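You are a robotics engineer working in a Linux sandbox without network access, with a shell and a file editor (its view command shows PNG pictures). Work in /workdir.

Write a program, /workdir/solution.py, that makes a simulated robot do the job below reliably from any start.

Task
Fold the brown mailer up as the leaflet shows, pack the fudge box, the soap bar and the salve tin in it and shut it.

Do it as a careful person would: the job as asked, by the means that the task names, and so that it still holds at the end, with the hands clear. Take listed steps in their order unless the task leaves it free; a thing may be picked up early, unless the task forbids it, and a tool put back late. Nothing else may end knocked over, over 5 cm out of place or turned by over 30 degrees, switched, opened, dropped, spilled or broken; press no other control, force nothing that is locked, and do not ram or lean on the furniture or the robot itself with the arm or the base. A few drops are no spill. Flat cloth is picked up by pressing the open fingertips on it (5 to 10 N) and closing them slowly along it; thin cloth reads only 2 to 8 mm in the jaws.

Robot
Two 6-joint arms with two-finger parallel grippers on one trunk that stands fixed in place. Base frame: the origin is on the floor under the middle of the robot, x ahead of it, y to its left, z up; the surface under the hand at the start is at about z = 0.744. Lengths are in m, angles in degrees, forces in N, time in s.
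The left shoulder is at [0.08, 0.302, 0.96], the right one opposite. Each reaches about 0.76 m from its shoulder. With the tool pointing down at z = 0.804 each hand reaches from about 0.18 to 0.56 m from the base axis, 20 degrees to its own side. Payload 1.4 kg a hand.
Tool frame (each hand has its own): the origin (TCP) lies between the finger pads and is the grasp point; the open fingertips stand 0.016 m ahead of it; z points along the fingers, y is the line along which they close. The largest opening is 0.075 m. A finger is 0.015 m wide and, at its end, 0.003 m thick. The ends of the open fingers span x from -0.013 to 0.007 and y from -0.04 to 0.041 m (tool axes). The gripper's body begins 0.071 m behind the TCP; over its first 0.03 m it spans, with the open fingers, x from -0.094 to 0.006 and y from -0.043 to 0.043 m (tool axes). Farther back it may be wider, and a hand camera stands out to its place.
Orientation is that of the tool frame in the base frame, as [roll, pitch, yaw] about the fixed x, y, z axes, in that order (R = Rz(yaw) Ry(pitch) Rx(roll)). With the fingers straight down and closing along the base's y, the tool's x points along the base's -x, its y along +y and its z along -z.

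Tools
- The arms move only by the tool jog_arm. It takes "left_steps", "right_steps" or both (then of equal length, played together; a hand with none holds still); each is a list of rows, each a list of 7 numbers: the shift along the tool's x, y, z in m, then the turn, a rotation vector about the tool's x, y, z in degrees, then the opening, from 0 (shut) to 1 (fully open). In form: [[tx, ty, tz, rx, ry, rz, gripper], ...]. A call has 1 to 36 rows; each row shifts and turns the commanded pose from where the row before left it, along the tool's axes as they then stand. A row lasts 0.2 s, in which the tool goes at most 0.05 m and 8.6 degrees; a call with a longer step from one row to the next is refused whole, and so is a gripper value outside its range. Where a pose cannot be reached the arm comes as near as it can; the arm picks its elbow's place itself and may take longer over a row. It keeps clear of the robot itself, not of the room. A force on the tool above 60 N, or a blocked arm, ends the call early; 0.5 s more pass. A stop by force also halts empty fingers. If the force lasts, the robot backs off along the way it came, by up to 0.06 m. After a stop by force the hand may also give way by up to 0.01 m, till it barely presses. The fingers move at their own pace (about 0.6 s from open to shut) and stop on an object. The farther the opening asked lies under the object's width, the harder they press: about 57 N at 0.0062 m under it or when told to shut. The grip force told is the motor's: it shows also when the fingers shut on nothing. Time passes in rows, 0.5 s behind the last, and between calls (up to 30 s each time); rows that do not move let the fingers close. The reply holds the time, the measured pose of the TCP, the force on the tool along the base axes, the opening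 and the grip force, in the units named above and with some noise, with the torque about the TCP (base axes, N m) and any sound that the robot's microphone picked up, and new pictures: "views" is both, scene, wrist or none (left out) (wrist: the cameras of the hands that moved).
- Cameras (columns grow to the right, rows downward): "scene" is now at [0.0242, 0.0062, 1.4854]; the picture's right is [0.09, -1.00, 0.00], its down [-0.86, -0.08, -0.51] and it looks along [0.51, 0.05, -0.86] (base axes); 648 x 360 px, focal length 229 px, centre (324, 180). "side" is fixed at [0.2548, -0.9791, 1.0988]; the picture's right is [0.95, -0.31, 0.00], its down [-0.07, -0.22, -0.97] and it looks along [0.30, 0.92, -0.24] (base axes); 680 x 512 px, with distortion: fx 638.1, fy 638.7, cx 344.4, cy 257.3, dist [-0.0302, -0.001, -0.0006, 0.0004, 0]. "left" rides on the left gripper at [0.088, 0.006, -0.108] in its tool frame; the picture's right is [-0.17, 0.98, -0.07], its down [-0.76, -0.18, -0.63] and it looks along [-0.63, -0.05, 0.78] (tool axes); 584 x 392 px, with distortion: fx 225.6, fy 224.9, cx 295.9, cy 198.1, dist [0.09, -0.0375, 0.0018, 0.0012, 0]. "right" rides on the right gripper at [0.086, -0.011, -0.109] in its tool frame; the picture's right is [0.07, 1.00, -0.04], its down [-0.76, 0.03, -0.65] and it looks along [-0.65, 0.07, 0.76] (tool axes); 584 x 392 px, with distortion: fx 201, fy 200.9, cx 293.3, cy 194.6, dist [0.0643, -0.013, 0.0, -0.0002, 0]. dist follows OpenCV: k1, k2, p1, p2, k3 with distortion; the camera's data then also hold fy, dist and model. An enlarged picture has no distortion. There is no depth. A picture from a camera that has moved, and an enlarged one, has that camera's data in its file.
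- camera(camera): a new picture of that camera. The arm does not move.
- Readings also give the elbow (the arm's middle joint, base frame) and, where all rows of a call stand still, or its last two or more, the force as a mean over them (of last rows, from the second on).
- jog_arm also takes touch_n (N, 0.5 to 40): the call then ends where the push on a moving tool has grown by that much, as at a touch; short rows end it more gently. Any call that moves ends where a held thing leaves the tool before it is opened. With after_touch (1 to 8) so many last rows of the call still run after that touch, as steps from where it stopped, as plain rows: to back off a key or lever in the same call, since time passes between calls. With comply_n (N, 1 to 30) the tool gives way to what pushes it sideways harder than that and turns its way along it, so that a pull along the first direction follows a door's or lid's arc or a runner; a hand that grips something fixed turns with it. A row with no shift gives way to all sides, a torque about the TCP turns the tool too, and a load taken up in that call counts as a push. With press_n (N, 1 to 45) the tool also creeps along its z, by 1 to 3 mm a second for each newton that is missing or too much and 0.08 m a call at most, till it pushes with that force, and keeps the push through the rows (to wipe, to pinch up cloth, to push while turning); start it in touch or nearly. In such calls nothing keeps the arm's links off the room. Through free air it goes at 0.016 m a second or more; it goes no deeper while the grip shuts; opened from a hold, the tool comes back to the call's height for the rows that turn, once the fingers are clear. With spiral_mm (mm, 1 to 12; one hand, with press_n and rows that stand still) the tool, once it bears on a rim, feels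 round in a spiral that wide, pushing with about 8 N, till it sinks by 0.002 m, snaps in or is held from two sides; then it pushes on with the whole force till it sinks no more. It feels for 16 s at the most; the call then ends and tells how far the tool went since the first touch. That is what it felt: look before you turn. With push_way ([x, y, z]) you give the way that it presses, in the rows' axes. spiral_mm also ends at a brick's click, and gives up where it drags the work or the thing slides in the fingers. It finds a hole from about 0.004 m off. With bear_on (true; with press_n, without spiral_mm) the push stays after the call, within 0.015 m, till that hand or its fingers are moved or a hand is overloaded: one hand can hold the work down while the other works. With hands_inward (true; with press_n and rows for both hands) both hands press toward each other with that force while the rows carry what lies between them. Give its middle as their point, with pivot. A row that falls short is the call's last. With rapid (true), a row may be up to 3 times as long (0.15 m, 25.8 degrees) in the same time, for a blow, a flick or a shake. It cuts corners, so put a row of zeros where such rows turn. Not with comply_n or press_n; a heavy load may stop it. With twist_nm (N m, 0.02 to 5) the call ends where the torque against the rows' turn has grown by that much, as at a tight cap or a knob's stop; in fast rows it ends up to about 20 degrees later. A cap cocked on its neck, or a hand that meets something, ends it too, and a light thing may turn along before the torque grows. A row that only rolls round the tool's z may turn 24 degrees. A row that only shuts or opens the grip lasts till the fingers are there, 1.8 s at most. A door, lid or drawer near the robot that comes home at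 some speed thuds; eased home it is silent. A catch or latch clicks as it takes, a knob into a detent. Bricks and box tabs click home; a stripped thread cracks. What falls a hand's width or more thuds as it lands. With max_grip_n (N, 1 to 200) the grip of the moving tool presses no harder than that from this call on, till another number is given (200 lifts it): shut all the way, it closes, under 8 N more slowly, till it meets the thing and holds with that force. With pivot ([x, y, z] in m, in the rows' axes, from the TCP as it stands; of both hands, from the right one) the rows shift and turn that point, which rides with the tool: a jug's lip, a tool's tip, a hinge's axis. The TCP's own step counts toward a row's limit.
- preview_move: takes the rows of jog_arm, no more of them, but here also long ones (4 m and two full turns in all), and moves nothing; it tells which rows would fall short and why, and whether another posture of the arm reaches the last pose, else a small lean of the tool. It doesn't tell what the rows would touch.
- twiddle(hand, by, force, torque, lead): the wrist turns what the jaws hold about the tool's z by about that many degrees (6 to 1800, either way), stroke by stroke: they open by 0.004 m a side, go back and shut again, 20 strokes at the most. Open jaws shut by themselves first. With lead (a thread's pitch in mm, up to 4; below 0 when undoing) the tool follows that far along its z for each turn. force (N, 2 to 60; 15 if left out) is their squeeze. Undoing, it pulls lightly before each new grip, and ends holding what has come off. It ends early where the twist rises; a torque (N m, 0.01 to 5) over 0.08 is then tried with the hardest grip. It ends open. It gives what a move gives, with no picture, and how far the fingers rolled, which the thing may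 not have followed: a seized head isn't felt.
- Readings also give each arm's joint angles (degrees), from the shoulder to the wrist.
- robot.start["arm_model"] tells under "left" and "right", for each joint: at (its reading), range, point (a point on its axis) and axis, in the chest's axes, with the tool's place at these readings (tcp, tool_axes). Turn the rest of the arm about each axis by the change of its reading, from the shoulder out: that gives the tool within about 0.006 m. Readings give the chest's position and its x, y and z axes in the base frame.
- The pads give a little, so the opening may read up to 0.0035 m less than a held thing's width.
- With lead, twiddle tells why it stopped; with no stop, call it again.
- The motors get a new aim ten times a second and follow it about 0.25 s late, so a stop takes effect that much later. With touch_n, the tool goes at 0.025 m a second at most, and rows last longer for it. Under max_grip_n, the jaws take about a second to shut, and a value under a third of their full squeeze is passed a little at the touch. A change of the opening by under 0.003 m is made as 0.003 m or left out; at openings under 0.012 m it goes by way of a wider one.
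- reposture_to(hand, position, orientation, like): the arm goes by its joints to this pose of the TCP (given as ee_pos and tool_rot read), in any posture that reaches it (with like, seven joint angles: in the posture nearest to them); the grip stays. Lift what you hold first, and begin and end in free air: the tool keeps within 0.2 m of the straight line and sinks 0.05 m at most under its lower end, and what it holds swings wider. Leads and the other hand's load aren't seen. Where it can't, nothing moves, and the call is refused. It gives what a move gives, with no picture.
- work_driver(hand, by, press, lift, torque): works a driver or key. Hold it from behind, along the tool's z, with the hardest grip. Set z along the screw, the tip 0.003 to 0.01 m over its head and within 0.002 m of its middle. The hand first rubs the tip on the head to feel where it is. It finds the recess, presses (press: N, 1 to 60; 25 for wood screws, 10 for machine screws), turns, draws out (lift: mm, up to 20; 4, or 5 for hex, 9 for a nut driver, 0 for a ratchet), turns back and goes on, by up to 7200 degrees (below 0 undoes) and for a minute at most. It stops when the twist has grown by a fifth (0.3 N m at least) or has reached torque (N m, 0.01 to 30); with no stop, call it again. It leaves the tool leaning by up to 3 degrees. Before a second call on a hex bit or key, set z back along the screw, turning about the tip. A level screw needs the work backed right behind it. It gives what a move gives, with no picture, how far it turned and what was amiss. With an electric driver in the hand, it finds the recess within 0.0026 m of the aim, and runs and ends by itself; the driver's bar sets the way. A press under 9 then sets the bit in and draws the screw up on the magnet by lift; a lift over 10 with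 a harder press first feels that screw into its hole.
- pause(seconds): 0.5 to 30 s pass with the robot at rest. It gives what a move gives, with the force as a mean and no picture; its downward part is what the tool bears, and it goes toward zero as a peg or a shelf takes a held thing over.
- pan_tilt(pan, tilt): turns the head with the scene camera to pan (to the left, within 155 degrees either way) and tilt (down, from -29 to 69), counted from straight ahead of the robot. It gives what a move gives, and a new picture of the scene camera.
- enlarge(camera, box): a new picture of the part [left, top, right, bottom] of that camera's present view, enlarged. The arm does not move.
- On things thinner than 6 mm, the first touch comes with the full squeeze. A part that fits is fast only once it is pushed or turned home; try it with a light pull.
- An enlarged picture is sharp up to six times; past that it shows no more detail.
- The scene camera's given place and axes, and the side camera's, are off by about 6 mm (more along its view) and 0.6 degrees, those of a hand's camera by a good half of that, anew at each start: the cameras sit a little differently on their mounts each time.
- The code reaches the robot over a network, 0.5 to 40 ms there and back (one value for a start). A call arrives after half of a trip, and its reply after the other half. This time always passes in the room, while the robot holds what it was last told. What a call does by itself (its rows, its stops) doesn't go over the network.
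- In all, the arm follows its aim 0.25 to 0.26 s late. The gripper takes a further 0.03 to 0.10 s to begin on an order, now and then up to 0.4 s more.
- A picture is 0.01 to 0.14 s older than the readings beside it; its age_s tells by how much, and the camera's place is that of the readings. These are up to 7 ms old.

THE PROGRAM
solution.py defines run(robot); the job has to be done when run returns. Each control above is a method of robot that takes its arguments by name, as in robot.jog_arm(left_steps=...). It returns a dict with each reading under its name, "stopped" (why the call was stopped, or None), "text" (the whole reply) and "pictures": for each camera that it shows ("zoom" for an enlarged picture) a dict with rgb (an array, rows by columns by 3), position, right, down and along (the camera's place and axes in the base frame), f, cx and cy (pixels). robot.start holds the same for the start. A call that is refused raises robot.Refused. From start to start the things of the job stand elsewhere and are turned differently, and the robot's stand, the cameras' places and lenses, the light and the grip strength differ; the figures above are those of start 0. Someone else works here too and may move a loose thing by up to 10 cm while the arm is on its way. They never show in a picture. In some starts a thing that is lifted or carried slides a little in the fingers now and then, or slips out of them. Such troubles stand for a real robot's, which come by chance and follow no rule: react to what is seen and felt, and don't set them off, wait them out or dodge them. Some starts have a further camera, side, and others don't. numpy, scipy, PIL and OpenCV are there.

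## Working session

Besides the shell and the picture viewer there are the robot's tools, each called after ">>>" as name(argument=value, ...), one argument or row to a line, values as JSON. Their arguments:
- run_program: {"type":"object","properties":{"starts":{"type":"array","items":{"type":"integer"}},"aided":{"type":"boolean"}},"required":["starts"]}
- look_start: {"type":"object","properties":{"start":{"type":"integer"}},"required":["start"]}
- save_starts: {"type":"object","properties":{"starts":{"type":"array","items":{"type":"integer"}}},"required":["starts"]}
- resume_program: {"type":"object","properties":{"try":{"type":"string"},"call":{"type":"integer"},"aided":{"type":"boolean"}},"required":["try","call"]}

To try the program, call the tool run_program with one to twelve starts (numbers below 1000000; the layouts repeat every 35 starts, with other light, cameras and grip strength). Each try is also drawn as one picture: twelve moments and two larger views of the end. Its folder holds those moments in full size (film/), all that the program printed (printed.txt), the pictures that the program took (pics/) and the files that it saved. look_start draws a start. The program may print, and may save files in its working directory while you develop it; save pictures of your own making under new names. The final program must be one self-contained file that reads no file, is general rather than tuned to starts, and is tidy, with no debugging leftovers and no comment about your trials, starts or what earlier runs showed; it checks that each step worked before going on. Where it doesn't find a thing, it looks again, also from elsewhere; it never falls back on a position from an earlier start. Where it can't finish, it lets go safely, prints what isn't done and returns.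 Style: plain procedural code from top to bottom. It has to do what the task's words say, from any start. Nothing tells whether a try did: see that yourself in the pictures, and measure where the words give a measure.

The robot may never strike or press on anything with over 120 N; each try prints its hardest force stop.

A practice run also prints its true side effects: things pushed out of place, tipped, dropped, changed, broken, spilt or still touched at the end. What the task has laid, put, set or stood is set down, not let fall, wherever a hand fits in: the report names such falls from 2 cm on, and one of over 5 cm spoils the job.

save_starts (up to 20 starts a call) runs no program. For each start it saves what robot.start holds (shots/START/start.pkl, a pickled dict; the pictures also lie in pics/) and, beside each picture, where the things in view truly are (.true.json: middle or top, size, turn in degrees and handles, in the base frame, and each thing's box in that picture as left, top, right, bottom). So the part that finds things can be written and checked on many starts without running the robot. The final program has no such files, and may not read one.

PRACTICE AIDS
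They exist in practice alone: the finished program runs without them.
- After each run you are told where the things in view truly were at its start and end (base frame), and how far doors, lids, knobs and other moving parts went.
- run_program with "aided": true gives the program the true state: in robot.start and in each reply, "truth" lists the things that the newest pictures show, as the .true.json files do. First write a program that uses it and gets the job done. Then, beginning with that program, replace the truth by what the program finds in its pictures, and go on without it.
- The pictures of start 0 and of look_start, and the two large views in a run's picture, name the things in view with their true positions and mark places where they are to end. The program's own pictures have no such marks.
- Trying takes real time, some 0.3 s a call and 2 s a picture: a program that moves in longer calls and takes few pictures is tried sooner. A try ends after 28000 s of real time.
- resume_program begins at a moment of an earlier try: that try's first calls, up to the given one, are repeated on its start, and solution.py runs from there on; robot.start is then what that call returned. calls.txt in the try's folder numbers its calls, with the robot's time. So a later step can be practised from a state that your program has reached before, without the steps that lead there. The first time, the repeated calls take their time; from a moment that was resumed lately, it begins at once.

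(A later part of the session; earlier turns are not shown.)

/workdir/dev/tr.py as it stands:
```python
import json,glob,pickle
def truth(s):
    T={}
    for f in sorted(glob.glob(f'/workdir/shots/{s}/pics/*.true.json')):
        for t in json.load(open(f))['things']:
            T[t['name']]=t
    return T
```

View /workdir/pics/m1.png

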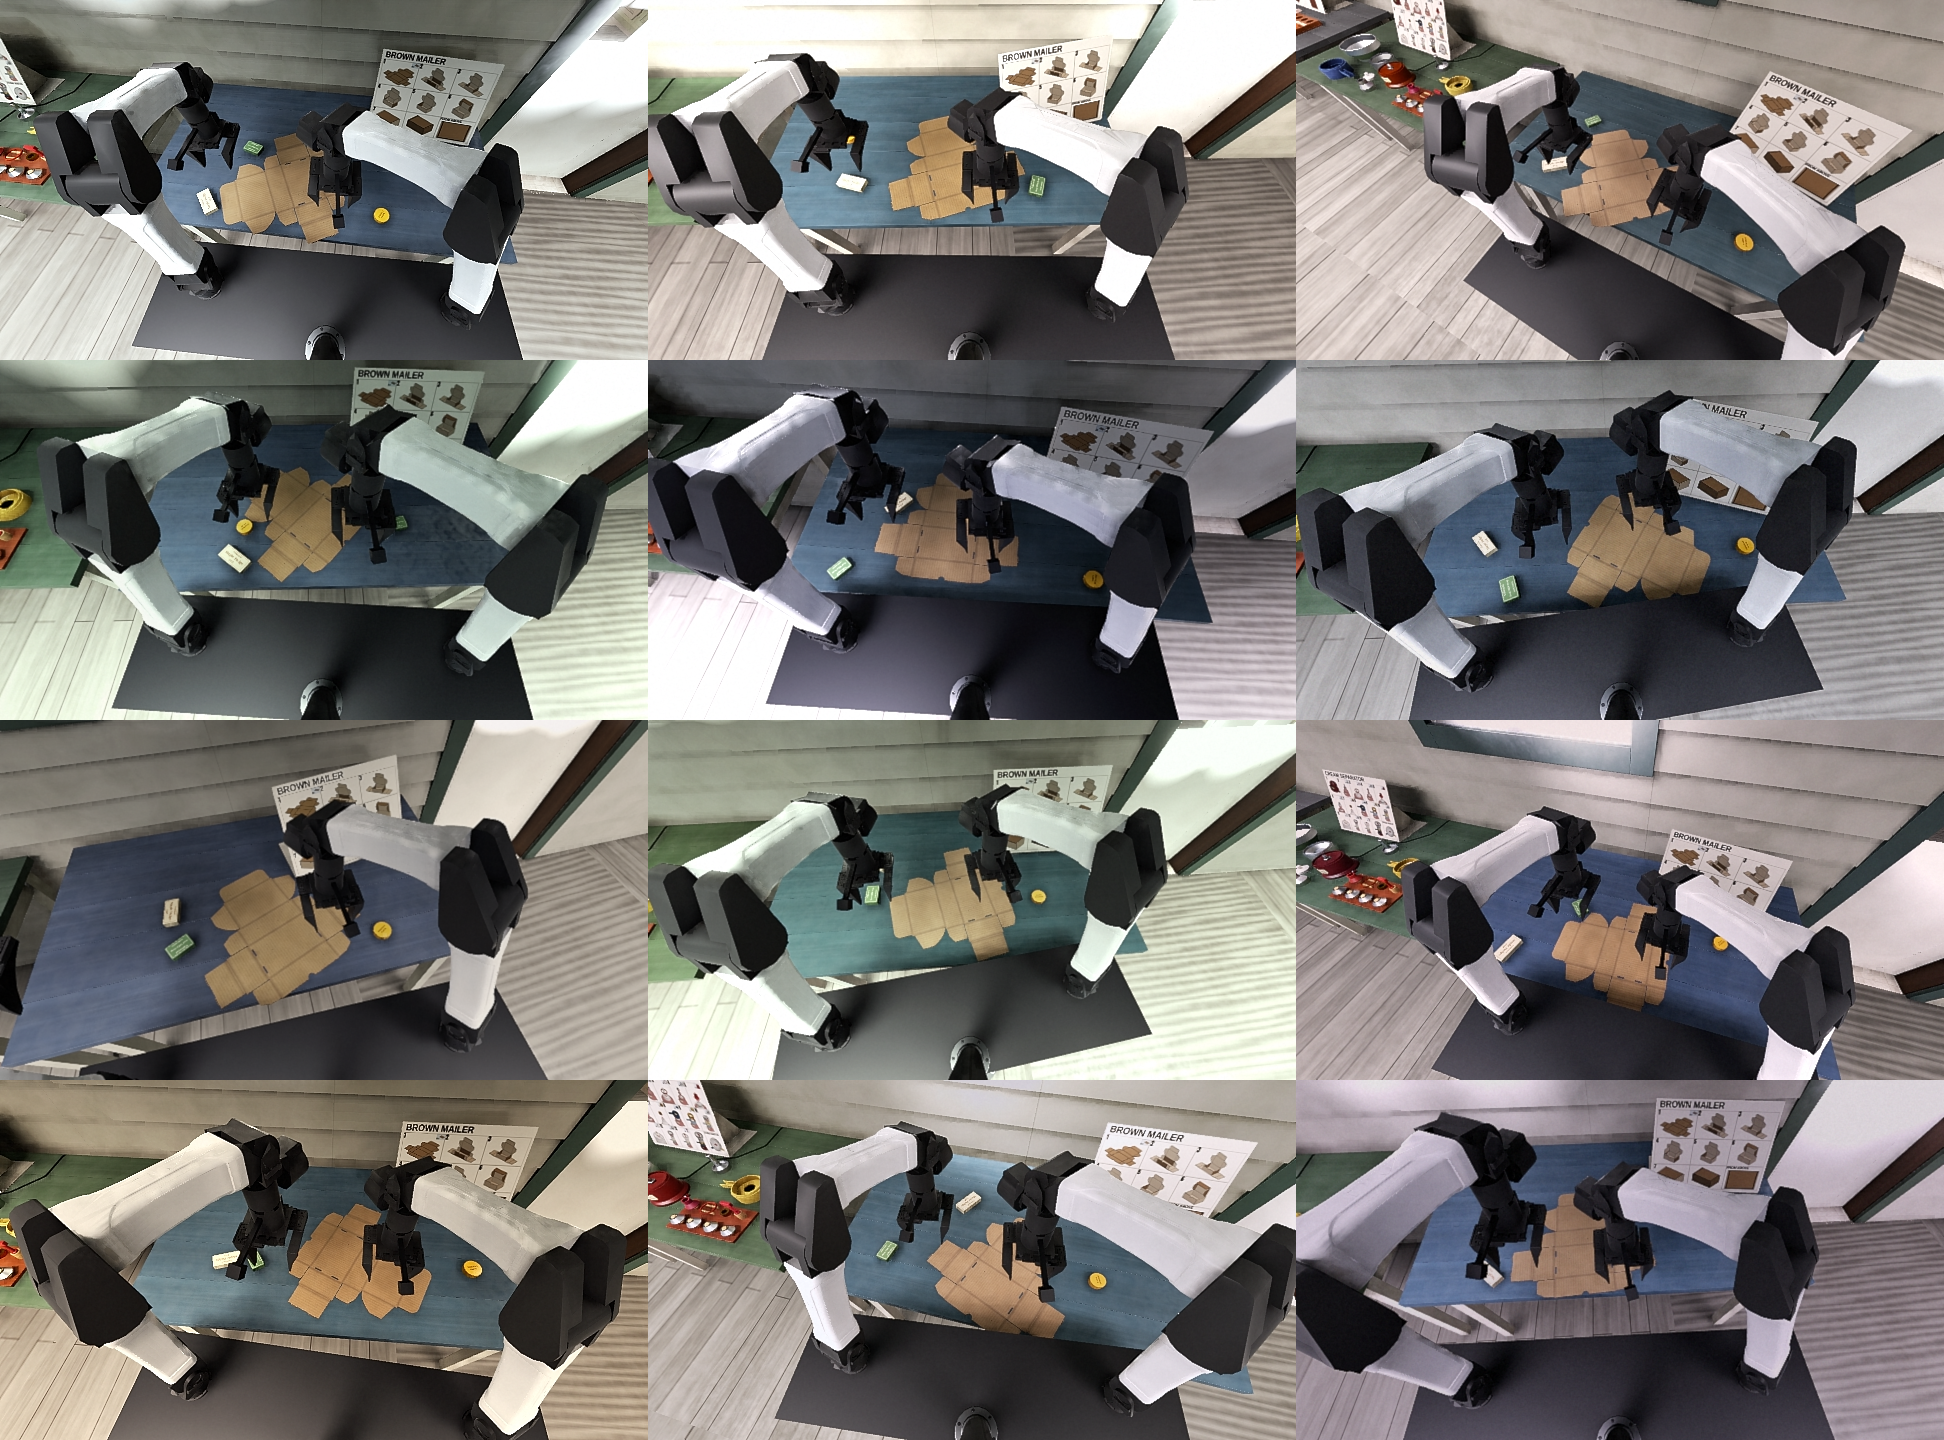

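```bash
cd /workdir && cat > solution.py <<'E'
import numpy as np, time
def run(robot):
    t=time.time()
    r=robot.reposture_to(hand='right',position=[0.2,-0.55,0.98],orientation=[180,0,120])
    print(r['text'])
    r=robot.reposture_to(hand='left',position=[0.2,0.55,0.98],orientation=[180,0,-120])
    print(r['text'])
    r=robot.camera(camera='scene')
    r=robot.enlarge(camera='scene',box=[360,40,520,160]); print(r['text'], {k:(v if k!='rgb' else v.shape) for k,v in r['pictures']['zoom'].items()})
    for b in ([370,45,478,105],[410,50,518,110],[365,85,473,145],[400,90,508,150]):
        r=robot.enlarge(camera='scene',box=b); print({k:(v if k!='rgb' else v.shape) for k,v in r['pictures']['zoom'].items()})
    r=robot.enlarge(camera='scene',box=[200,120,380,250]); print({k:(v if k!='rgb' else v.shape) for k,v in r['pictures']['zoom'].items()})
    r=robot.enlarge(camera='side',box=[110,230,400,380])
    r=robot.enlarge(camera='side',box=[110,280,240,370])
    print(time.time()-t)
E
```

```text
(no output)
```

>>> run_program(
  starts=[0],
  aided=true,
)

```text
start 0: the program ran to its end; ended at 4 s after 11 calls; force stops 0; side effects: none; picture: runs/004_start0/film.png
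truly, at the start (base frame, m): brown mailer middle [0.446, 0.127, 0.745], turned 25.0 degrees; fudge box middle [0.326, 0.448, 0.754], turned 38.0 degrees; brown mailer inside top [0.444, 0.131, 0.747], turned 25.0 degrees; soap bar middle [0.573, 0.342, 0.754], turned -110.0 degrees; salve tin middle [0.327, -0.161, 0.754], turned -31.0 degrees; brown mailer left inner wall middle [0.263, 0.042, 0.745], turned to -0.0 degrees (shut 90.0, open 0.0); brown mailer tuck flap middle [0.333, 0.37, 0.745], turned to -0.0 degrees (shut 90.0, open 0.0); brown mailer left wall top middle [0.295, 0.057, 0.745], turned to -0.0 degrees (shut 90.0, open 0.0); brown mailer lid middle [0.369, 0.292, 0.745], turned to -0.0 degrees (shut 90.0, open 0.0); brown mailer left outer wall middle [0.327, 0.072, 0.745], turned to -0.0 degrees (shut 90.0, open 0.0); brown mailer left front ear middle [0.374, -0.006, 0.745], turned to -0.0 degrees (shut 90.0, open 0.0); brown mailer right lid wing middle [0.47, 0.339, 0.745], turned to 0.0 degrees (shut 90.0, open 0.0); brown mailer left lid wing middle [0.268, 0.245, 0.745], turned to 0.0 degrees (shut 90.0, open 0.0); brown mailer back wall middle [0.407, 0.21, 0.745], turned to -0.0 degrees (shut 90.0, open 0.0); brown mailer left back ear middle [0.298, 0.158, 0.745], turned to 0.0 degrees (shut 90.0, open 0.0); brown mailer right back ear middle [0.518, 0.26, 0.745], turned to 0.0 degrees (shut 90.0, open 0.0)
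truly, at the end (base frame, m): brown mailer middle [0.446, 0.127, 0.745], turned 25.0 degrees; fudge box middle [0.326, 0.448, 0.754], turned 38.0 degrees; brown mailer inside top [0.444, 0.131, 0.747], turned 25.0 degrees; soap bar middle [0.573, 0.342, 0.754], turned -110.0 degrees; salve tin middle [0.327, -0.161, 0.754], turned -31.0 degrees; brown mailer tuck flap middle [0.333, 0.37, 0.745], turned to -0.0 degrees (shut 90.0, open 0.0); brown mailer lid middle [0.369, 0.292, 0.745], turned to -0.0 degrees (shut 90.0, open 0.0); brown mailer left lid wing middle [0.268, 0.245, 0.745], turned to 0.0 degrees (shut 90.0, open 0.0); brown mailer right lid wing middle [0.47, 0.339, 0.745], turned to 0.0 degrees (shut 90.0, open 0.0)
truly, parts that move: brown mailer left inner wall turns from 90 (shut) to 0 (open) degrees: -0 at the start, -0 to -0 on the way, -0 at the end; brown mailer tuck flap turns from 90 (shut) to 0 (open) degrees: -0 at the start, -0 to -0 on the way, -0 at the end; brown mailer left wall top turns from 90 (shut) to 0 (open) degrees: -0 at the start, -0 to -0 on the way, -0 at the end; brown mailer lid turns from 90 (shut) to 0 (open) degrees: -0 at the start, -0 to -0 on the way, -0 at the end; brown mailer left outer wall turns from 90 (shut) to 0 (open) degrees: -0 at the start, -0 to -0 on the way, -0 at the end; brown mailer left front ear turns from 90 (shut) to 0 (open) degrees: -0 at the start, -0 to -0 on the way, -0 at the end; brown mailer right lid wing turns from 90 (shut) to 0 (open) degrees: 0 at the start, 0 to 0 on the way, 0 at the end; brown mailer left lid wing turns from 90 (shut) to 0 (open) degrees: 0 at the start, 0 to 0 on the way, 0 at the end
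.5, -0.5]
right_elbow: [0.1001, -0.3701, 1.217]
chest position: [0.0, -0.0001, 0.96]
chest axes: [[1.0, -0.0002, 0.0], [0.0002, 1.0, 0.0], [0.0, 0.0, 1.0]]
head pan, tilt: [5.1, 59.2]
t: 3.3
left_ee_pos: [0.1998, 0.5505, 0.9776]
left_tool_rot: [179.7, -0.3, -120.4]
left_force: [0.0, 1.4, -0.3]
left_moment: [0.04, 0.02, 0.05]
left_opening: 0.0751
left_grasp_force: 0.1
left_joint angles: [-60.5, 13.1, 0.0, 90.5, 76.7, 90.3, -0.9]
left_elbow: [0.0991, 0.3699, 1.217]
right_ee_pos: [0.2003, -0.5523, 0.9786]
right_tool_rot: [-179.5, 0.1, 120.0]
right_force: [1.5, -1.0, 1.0]
right_moment: [-0.07, 0.0, -0.03]
right_opening: 0.0751
right_grasp_force: 0.0
right_joint angles: [-60.6, 13.2, 0.0, 90.2, 76.5, 90.5, -0.6]
right_elbow: [0.099, -0.37, 1.2169]
chest position: [0.0001, -0.0001, 0.96]
chest axes: [[1.0, 0.0001, 0.0], [-0.0001, 1.0, 0.0], [0.0, 0.0, 1.0]]
head pan, tilt: [5.1, 59.2]
3.00 times; it has an f, cx and cy of its own {'position': array([0.0242, 0.0063, 1.4854]), 'right': array([ 0.0891, -0.996 ,  0.    ]), 'down': array([-0.8556, -0.0766, -0.5119]), 'along': array([ 0.5099,  0.0456, -0.859 ]), 'f': 687.6, 'cx': -24.0, 'cy': 420.0, 'age_s': 0.028, 'rgb': (360, 648, 3)}
{'position': array([0.0242, 0.0062, 1.4854]), 'right': array([ 0.0891, -0.996 ,  0.    ]), 'down': array([-0.8556, -0.0766, -0.5119]), 'along': array([ 0.5099,  0.0456, -0.859 ]), 'f': 1375.2, 'cx': -276.0, 'cy': 810.0, 'age_s': 0.025, 'rgb': (360, 648, 3)}
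{'position': array([0.0242, 0.0062, 1.4854]), 'right': array([ 0.0891, -0.996 ,  0.    ]), 'down': array([-0.8556, -0.0765, -0.5119]), 'along': array([ 0.5099,  0.0456, -0.859 ]), 'f': 1375.2, 'cx': -516.0, 'cy': 780.0, 'age_s': 0.045, 'rgb': (360, 648, 3)}
{'position': array([0.0242, 0.0062, 1.4854]), 'right': array([ 0.0891, -0.996 ,  0.    ]), 'down': array([-0.8556, -0.0765, -0.5119]), 'along': array([ 0.5099,  0.0456, -0.859 ]), 'f': 1375.2, 'cx': -246.0, 'cy': 570.0, 'age_s': 0.042, 'rgb': (360, 648, 3)}
{'position': array([0.0242, 0.0063, 1.4854]), 'right': array([ 0.0891, -0.996 ,  0.    ]), 'down': array([-0.8556, -0.0765, -0.5119]), 'along': array([ 0.5099,  0.0456, -0.859 ]), 'f': 1375.2, 'cx': -456.0, 'cy': 540.0, 'age_s': 0.028, 'rgb': (360, 648, 3)}
{'position': array([0.0242, 0.0063, 1.4854]), 'right': array([ 0.0891, -0.996 ,  0.    ]), 'down': array([-0.8556, -0.0765, -0.5119]), 'along': array([ 0.5099,  0.0456, -0.859 ]), 'f': 634.7, 'cx': 418.2, 'cy': 166.2, 'age_s': 0.025, 'rgb': (360, 648, 3)}
4.930224418640137
```

```bash
cd /workdir && ls -R runs/004_start0 | head -60; cat runs/004_start0/calls.txt; cat > dev/mont.py <<'E'
import sys
from PIL import Image, ImageDraw
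def mont(files,out,cols=2,scale=1.0):
    ims=[Image.open(f).convert('RGB') for f in files]
    ims=[m.resize((int(m.width*scale),int(m.height*scale)),Image.LANCZOS) for m in ims]
    w=max(m.width for m in ims);h=max(m.height for m in ims)
    rows=(len(ims)+cols-1)//cols
    W=Image.new('RGB',(w*cols,h*rows))
    for i,m in enumerate(ims):
        d=ImageDraw.Draw(m); n=files[i].split('/')[-1].rsplit('.',1)[0]; d.rectangle([0,0,6*len(n)+4,11],fill=(0,0,0)); d.text((2,0),n,fill=(255,255,0))
        W.paste(m,((i%cols)*w,(i//cols)*h))
    W.save(out)
if __name__=='__main__':
    mont(sys.argv[4:],sys.argv[1],int(sys.argv[2]),float(sys.argv[3]))
E
python3 dev/mont.py pics/m.png 2 1 $(ls runs/004_start0/pics/*zoom*.png | sed -n 2,5p);  python3 dev/mont.py pics/m2.png 2 1 $(ls runs/004_start0/pics/*zoom*.png | sed -n 6,8p)
```

```text
runs/004_start0:
calls.txt
film
film.png
pics
printed.txt
solution.py

runs/004_start0/film:
00_0s.png
01_0s.png
02_0s.png
03_3s.png
04_3s.png
05_3s.png
06_3s.png
07_3s.png
08_3s.png
09_4s.png
10_4s.png
11_4s.png

runs/004_start0/pics:
000_left.json
000_left.png
000_right.json
000_right.png
000_scene.json
000_scene.png
000_side.json
000_side.png
003_scene.json
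003_scene.png
004_zoom.json
004_zoom.png
005_zoom.json
005_zoom.png
006_zoom.json
006_zoom.png
007_zoom.json
007_zoom.png
008_zoom.json
008_zoom.png
009_zoom.json
009_zoom.png
010_zoom.json
010_zoom.png
011_zoom.json
011_zoom.png
1 2.0 s reposture_to
2 3.3 s reposture_to
3 3.4 s camera
4 3.4 s enlarge
5 3.4 s enlarge
6 3.4 s enlarge
7 3.5 s enlarge
8 3.5 s enlarge
9 3.5 s enlarge
10 3.5 s enlarge
11 3.6 s enlarge
```

View /workdir/pics/m.png

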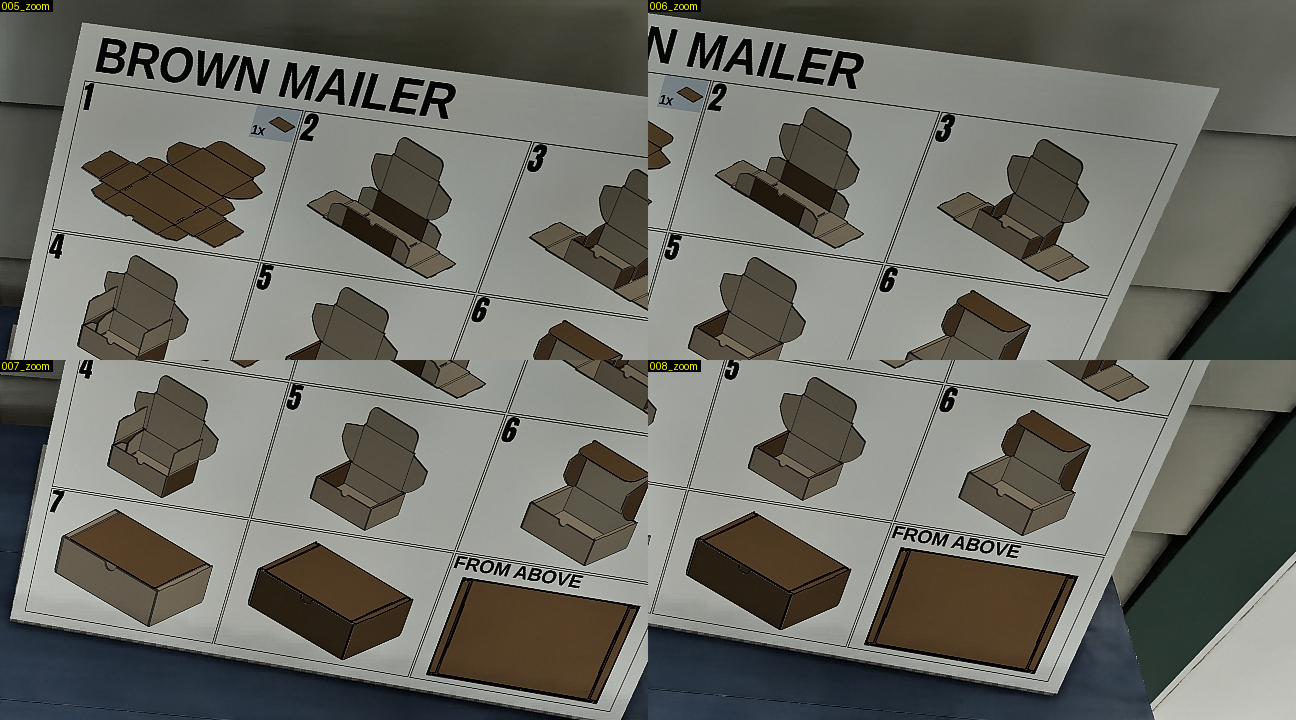

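View /workdir/pics/m2.png

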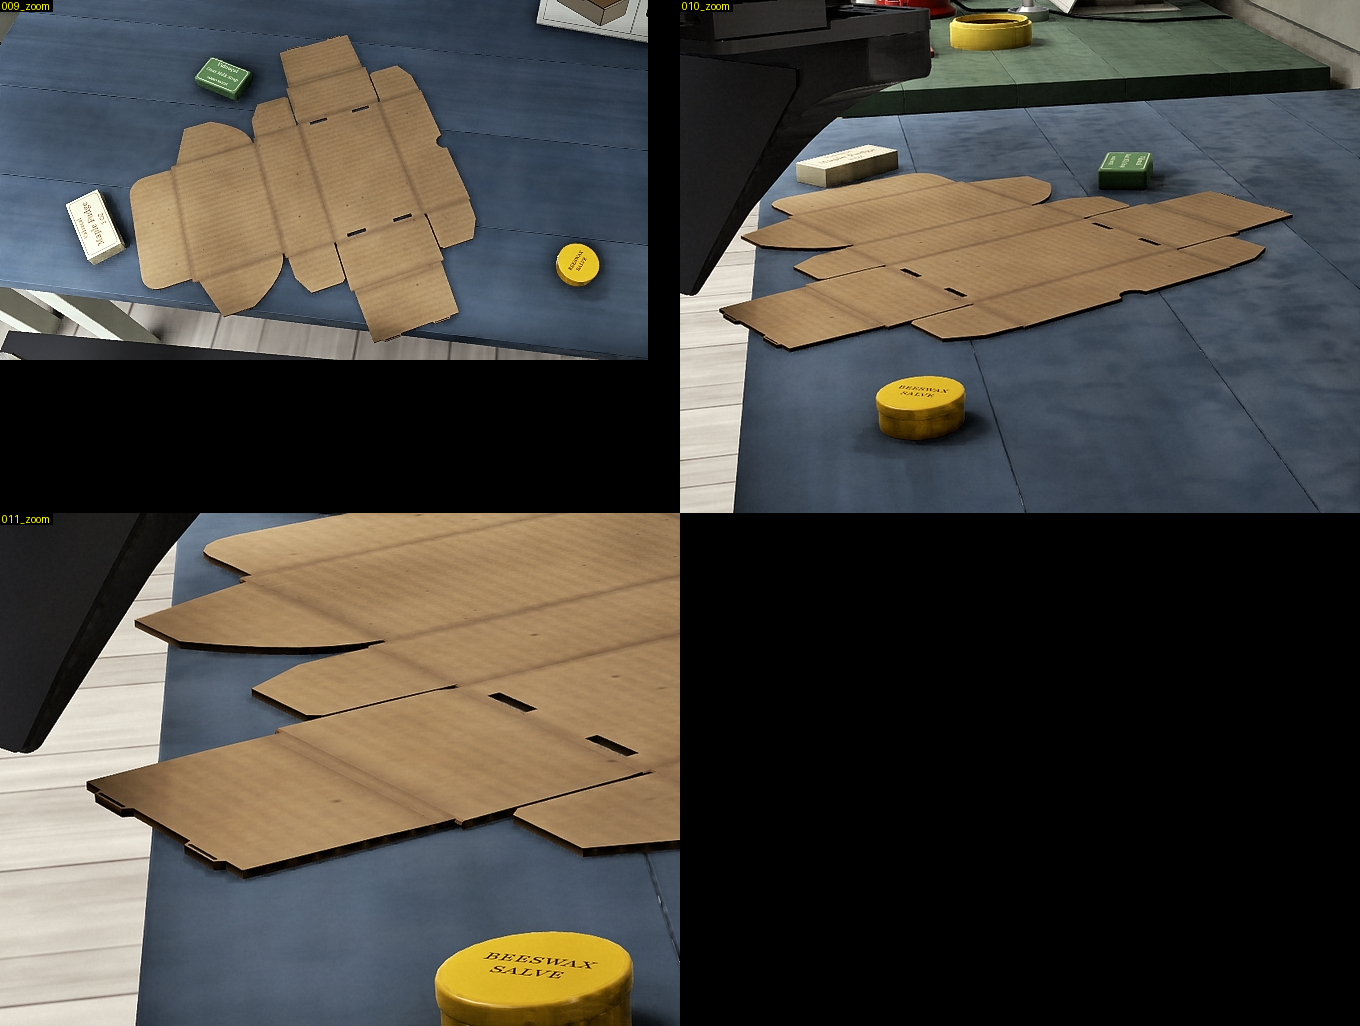

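View /workdir/runs/004_start0/film.png

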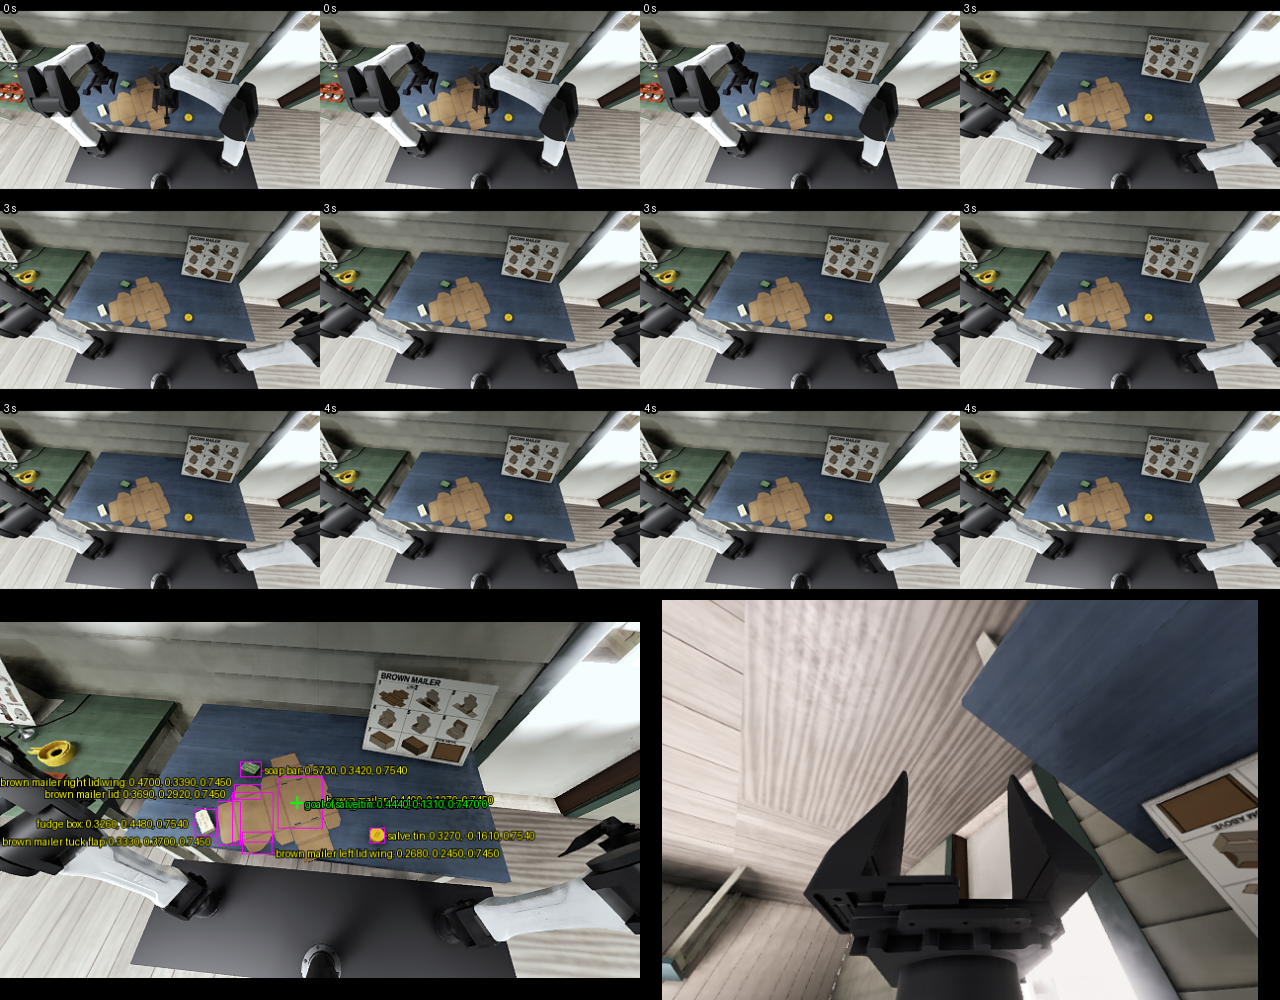

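```bash
cd /workdir && cat > dev/geo.py <<'E'
import sys; sys.path.insert(0,'dev')
from tr import *
import numpy as np, collections
acc=collections.defaultdict(list)
for s in range(35):
    T=truth(s); m=T['brown mailer']; c=np.array(m['centre']); a=np.radians(m['yaw'])
    # refine yaw
    ps=[np.array(T[n][k][:2])-c[:2] for n in ['brown mailer tuck flap','brown mailer lid'] if n in T for k in ('pivot','centre')]
    if ps:
        v=np.sum(ps,0); a=np.arctan2(v[1],v[0])-np.pi/2
    R=np.array([[np.cos(a),-np.sin(a),0],[np.sin(a),np.cos(a),0],[0,0,1]])
    for n,t in T.items():
        if 'pivot' in t:
            acc[n,'pivot'].append(R.T@(np.array(t['pivot'])-c)); acc[n,'centre'].append(R.T@(np.array(t['centre'])-c)); acc[n,'axis'].append(R.T@np.array(t['axis'])/1000)
            if 'handles' in t: acc[n,'handle'].append(R.T@(np.array(t['handles'][0])-c))
            acc[n,'now'].append([t['now']/1000]*3)
for k in sorted(acc): 
    if k[1]!='now' and 'right' not in k[0]: print(k,len(acc[k]),np.round(np.mean(acc[k],0)*1000,1),np.round(np.std(acc[k],0)*1000,1))
print(max(np.abs(acc[k]).max() for k in acc if k[1]=='now'))
E
python3 dev/geo.py
cat > solution.py <<'E'
import numpy as np, time, pickle
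def run(robot):
    r=robot.reposture_to(hand='right',position=[0.1,-0.6,1.05],orientation=[180,0,100])
    r=robot.reposture_to(hand='left',position=[0.2,0.55,0.98],orientation=[180,0,-120])
    P=[]
    for x in (210,260):
      for y in (125,160,195):
        r=robot.enlarge(camera='scene',box=[x,y,x+108,y+60]); P.append(r)
    pickle.dump(P,open('P.pkl','wb'))
    # look at the gripper from the side camera
    for o in ([180,0,180],[180,0,160],[180,0,70]):
        r=robot.reposture_to(hand='right',position=[0.42,-0.45,0.93],orientation=o)
        for g in (1,0):
            r=robot.jog_arm(right_steps=[[0,0,0,0,0,0,g]]*5)
            print(r['right_ee_pos'],r['right_tool_rot'],r['right_opening'])
            r=robot.camera(camera='side')
            r=robot.camera(camera='right')
E
```

```text
('brown mailer back wall', 'axis') 26 [1. 0. 0.] [0. 0. 0.]
('brown mailer back wall', 'centre') 26 [-0.1 91.6  0. ] [0.5 0.4 0. ]
('brown mailer back wall', 'pivot') 26 [-0.2 59.1  0. ] [0.4 0.3 0. ]
('brown mailer front wall', 'axis') 28 [-1. -0.  0.] [0. 0. 0.]
('brown mailer front wall', 'centre') 28 [  0.1 -91.2   0. ] [0.5 0.4 0. ]
('brown mailer front wall', 'pivot') 28 [  0.  -59.1   0. ] [0.5 0.4 0. ]
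('brown mailer left back ear', 'axis') 26 [-0.  1.  0.] [0. 0. 0.]
('brown mailer left back ear', 'centre') 26 [-121.5   89.9    0. ] [0.5 0.6 0. ]
('brown mailer left back ear', 'handle') 26 [-142.    86.1    0. ] [0.6 0.8 0. ]
('brown mailer left back ear', 'pivot') 26 [-95.1  92.    0. ] [0.6 0.4 0. ]
('brown mailer left front ear', 'axis') 27 [-0.  1.  0.] [0. 0. 0.]
('brown mailer left front ear', 'centre') 27 [-121.2  -90.2    0. ] [0.5 0.5 0. ]
('brown mailer left front ear', 'handle') 27 [-142.   -86.4    0. ] [0.5 0.6 0. ]
('brown mailer left front ear', 'pivot') 27 [-94.8 -92.4   0. ] [0.6 0.5 0. ]
('brown mailer left inner wall', 'axis') 24 [-0.  1.  0.] [0. 0. 0.]
('brown mailer left inner wall', 'centre') 24 [-202.1   -0.3    0. ] [0.4 0.9 0. ]
('brown mailer left inner wall', 'handle') 24 [-226.5   -0.3    0. ] [0.4 1.  0. ]
('brown mailer left inner wall', 'pivot') 24 [-170.2   -0.3    0. ] [0.3 0.8 0. ]
('brown mailer left lid wing', 'axis') 18 [-0.  1.  0.] [0. 0. 0.]
('brown mailer left lid wing', 'centre') 18 [-111.3  182.     0. ] [0.5 0.6 0. ]
('brown mailer left lid wing', 'handle') 18 [-135.2  193.7    0. ] [0.6 0.6 0. ]
('brown mailer left lid wing', 'pivot') 18 [-87.2 179.7   0. ] [0.6 0.5 0. ]
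('brown mailer left outer wall', 'axis') 29 [-0.  1.  0.] [0. 0. 0.]
('brown mailer left outer wall', 'centre') 29 [-131.    -0.2    0. ] [0.3 0.6 0. ]
('brown mailer left outer wall', 'pivot') 29 [-98.4  -0.1   0. ] [0.4 0.5 0. ]
('brown mailer left wall top', 'axis') 25 [-0.  1.  0.] [0. 0. 0.]
('brown mailer left wall top', 'centre') 25 [-166.9   -0.3    0. ] [0.3 0.8 0. ]
('brown mailer left wall top', 'pivot') 25 [-163.3   -0.3    0. ] [0.4 0.7 0. ]
('brown mailer lid', 'axis') 19 [ 1. -0.  0.] [0. 0. 0.]
('brown mailer lid', 'centre') 19 [  0.  181.4   0. ] [0.3 0.5 0. ]
('brown mailer lid', 'pivot') 19 [-1.00e-01  1.24e+02  0.00e+00] [0.3 0.4 0. ]
('brown mailer tuck flap', 'axis') 14 [ 1. -0.  0.] [0. 0. 0.]
('brown mailer tuck flap', 'centre') 14 [1.000e-01 2.678e+02 0.000e+00] [0.3 0.3 0. ]
('brown mailer tuck flap', 'handle') 14 [  0.  288.8   0. ] [0.5 0.4 0. ]
('brown mailer tuck flap', 'pivot') 14 [-1.000e-01  2.387e+02  0.000e+00] [0.2 0.4 0. ]
0.0
```

>>> run_program(
  starts=[0],
  aided=true,
)

```text
start 0: the program crashed; ended at 0 s after 1 calls; force stops 0; side effects: none; picture: runs/005_start0/film.png
truly, at the start (base frame, m): brown mailer middle [0.446, 0.127, 0.745], turned 25.0 degrees; fudge box middle [0.326, 0.448, 0.754], turned 38.0 degrees; brown mailer inside top [0.444, 0.131, 0.747], turned 25.0 degrees; soap bar middle [0.573, 0.342, 0.754], turned -110.0 degrees; salve tin middle [0.327, -0.161, 0.754], turned -31.0 degrees; brown mailer left inner wall middle [0.263, 0.042, 0.745], turned to -0.0 degrees (shut 90.0, open 0.0); brown mailer tuck flap middle [0.333, 0.37, 0.745], turned to -0.0 degrees (shut 90.0, open 0.0); brown mailer left wall top middle [0.295, 0.057, 0.745], turned to -0.0 degrees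 (shut 90.0, open 0.0); brown mailer lid middle [0.369, 0.292, 0.745], turned to -0.0 degrees (shut 90.0, open 0.0); brown mailer left outer wall middle [0.327, 0.072, 0.745], turned to -0.0 degrees (shut 90.0, open 0.0); brown mailer left front ear middle [0.374, -0.006, 0.745], turned to -0.0 degrees (shut 90.0, open 0.0); brown mailer right lid wing middle [0.47, 0.339, 0.745], turned to 0.0 degrees (shut 90.0, open 0.0); brown mailer left lid wing middle [0.268, 0.245, 0.745], turned to 0.0 degrees (shut 90.0, open 0.0); brown mailer back wall middle [0.407, 0.21, 0.745], turned to -0.0 degrees (shut 90.0, open 0.0); brown mailer left back ear middle [0.298, 0.158, 0.745], turned to 0.0 degrees (shut 90.0, open 0.0); brown mailer right back ear middle [0.518, 0.26, 0.745], turned to 0.0 degrees (shut 90.0, open 0.0)
truly, at the end (base frame, m): brown mailer middle [0.446, 0.127, 0.745], turned 25.0 degrees; fudge box middle [0.326, 0.448, 0.754], turned 38.0 degrees; brown mailer inside top [0.444, 0.131, 0.747], turned 25.0 degrees; soap bar middle [0.573, 0.342, 0.754], turned -110.0 degrees; salve tin middle [0.327, -0.161, 0.754], turned -31.0 degrees; brown mailer left inner wall middle [0.263, 0.042, 0.745], turned to -0.0 degrees (shut 90.0, open 0.0); brown mailer tuck flap middle [0.333, 0.37, 0.745], turned to -0.0 degrees (shut 90.0, open 0.0); brown mailer left wall top middle [0.295, 0.057, 0.745], turned to -0.0 degrees (shut 90.0, open 0.0); brown mailer lid middle [0.369, 0.292, 0.745], turned to -0.0 degrees (shut 90.0, open 0.0); brown mailer left outer wall middle [0.327, 0.072, 0.745], turned to -0.0 degrees (shut 90.0, open 0.0); brown mailer left front ear middle [0.374, -0.006, 0.745], turned to -0.0 degrees (shut 90.0, open 0.0); brown mailer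 right lid wing middle [0.47, 0.339, 0.745], turned to 0.0 degrees (shut 90.0, open 0.0); brown mailer left lid wing middle [0.268, 0.245, 0.745], turned to 0.0 degrees (shut 90.0, open 0.0); brown mailer back wall middle [0.407, 0.21, 0.745], turned to -0.0 degrees (shut 90.0, open 0.0); brown mailer left back ear middle [0.298, 0.158, 0.745], turned to 0.0 degrees (shut 90.0, open 0.0); brown mailer right back ear middle [0.518, 0.26, 0.745], turned to 0.0 degrees (shut 90.0, open 0.0)
truly, parts that move: brown mailer left inner wall turns from 90 (shut) to 0 (open) degrees: -0 at the start, -0 to -0 on the way, -0 at the end; brown mailer tuck flap turns from 90 (shut) to 0 (open) degrees: -0 at the start, -0 to -0 on the way, -0 at the end; brown mailer left wall top turns from 90 (shut) to 0 (open) degrees: -0 at the start, -0 to -0 on the way, -0 at the end; brown mailer lid turns from 90 (shut) to 0 (open) degrees: -0 at the start, -0 to -0 on the way, -0 at the end; brown mailer left outer wall turns from 90 (shut) to 0 (open) degrees: -0 at the start, -0 to -0 on the way, -0 at the end; brown mailer left front ear turns from 90 (shut) to 0 (open) degrees: -0 at the start, -0 to -0 on the way, -0 at the end; brown mailer right lid wing turns from 90 (shut) to 0 (open) degrees: 0 at the start, 0 to 0 on the way, 0 at the end; brown mailer left lid wing turns from 90 (shut) to 0 (open) degrees: 0 at the start, 0 to 0 on the way, 0 at the end
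Traceback (most recent call last):
  File "solution.py", line 3, in run
    r=robot.reposture_to(hand='right',position=[0.1,-0.6,1.05],orientation=[180,0,100])
Refused: it found no way there; nothing moved
```

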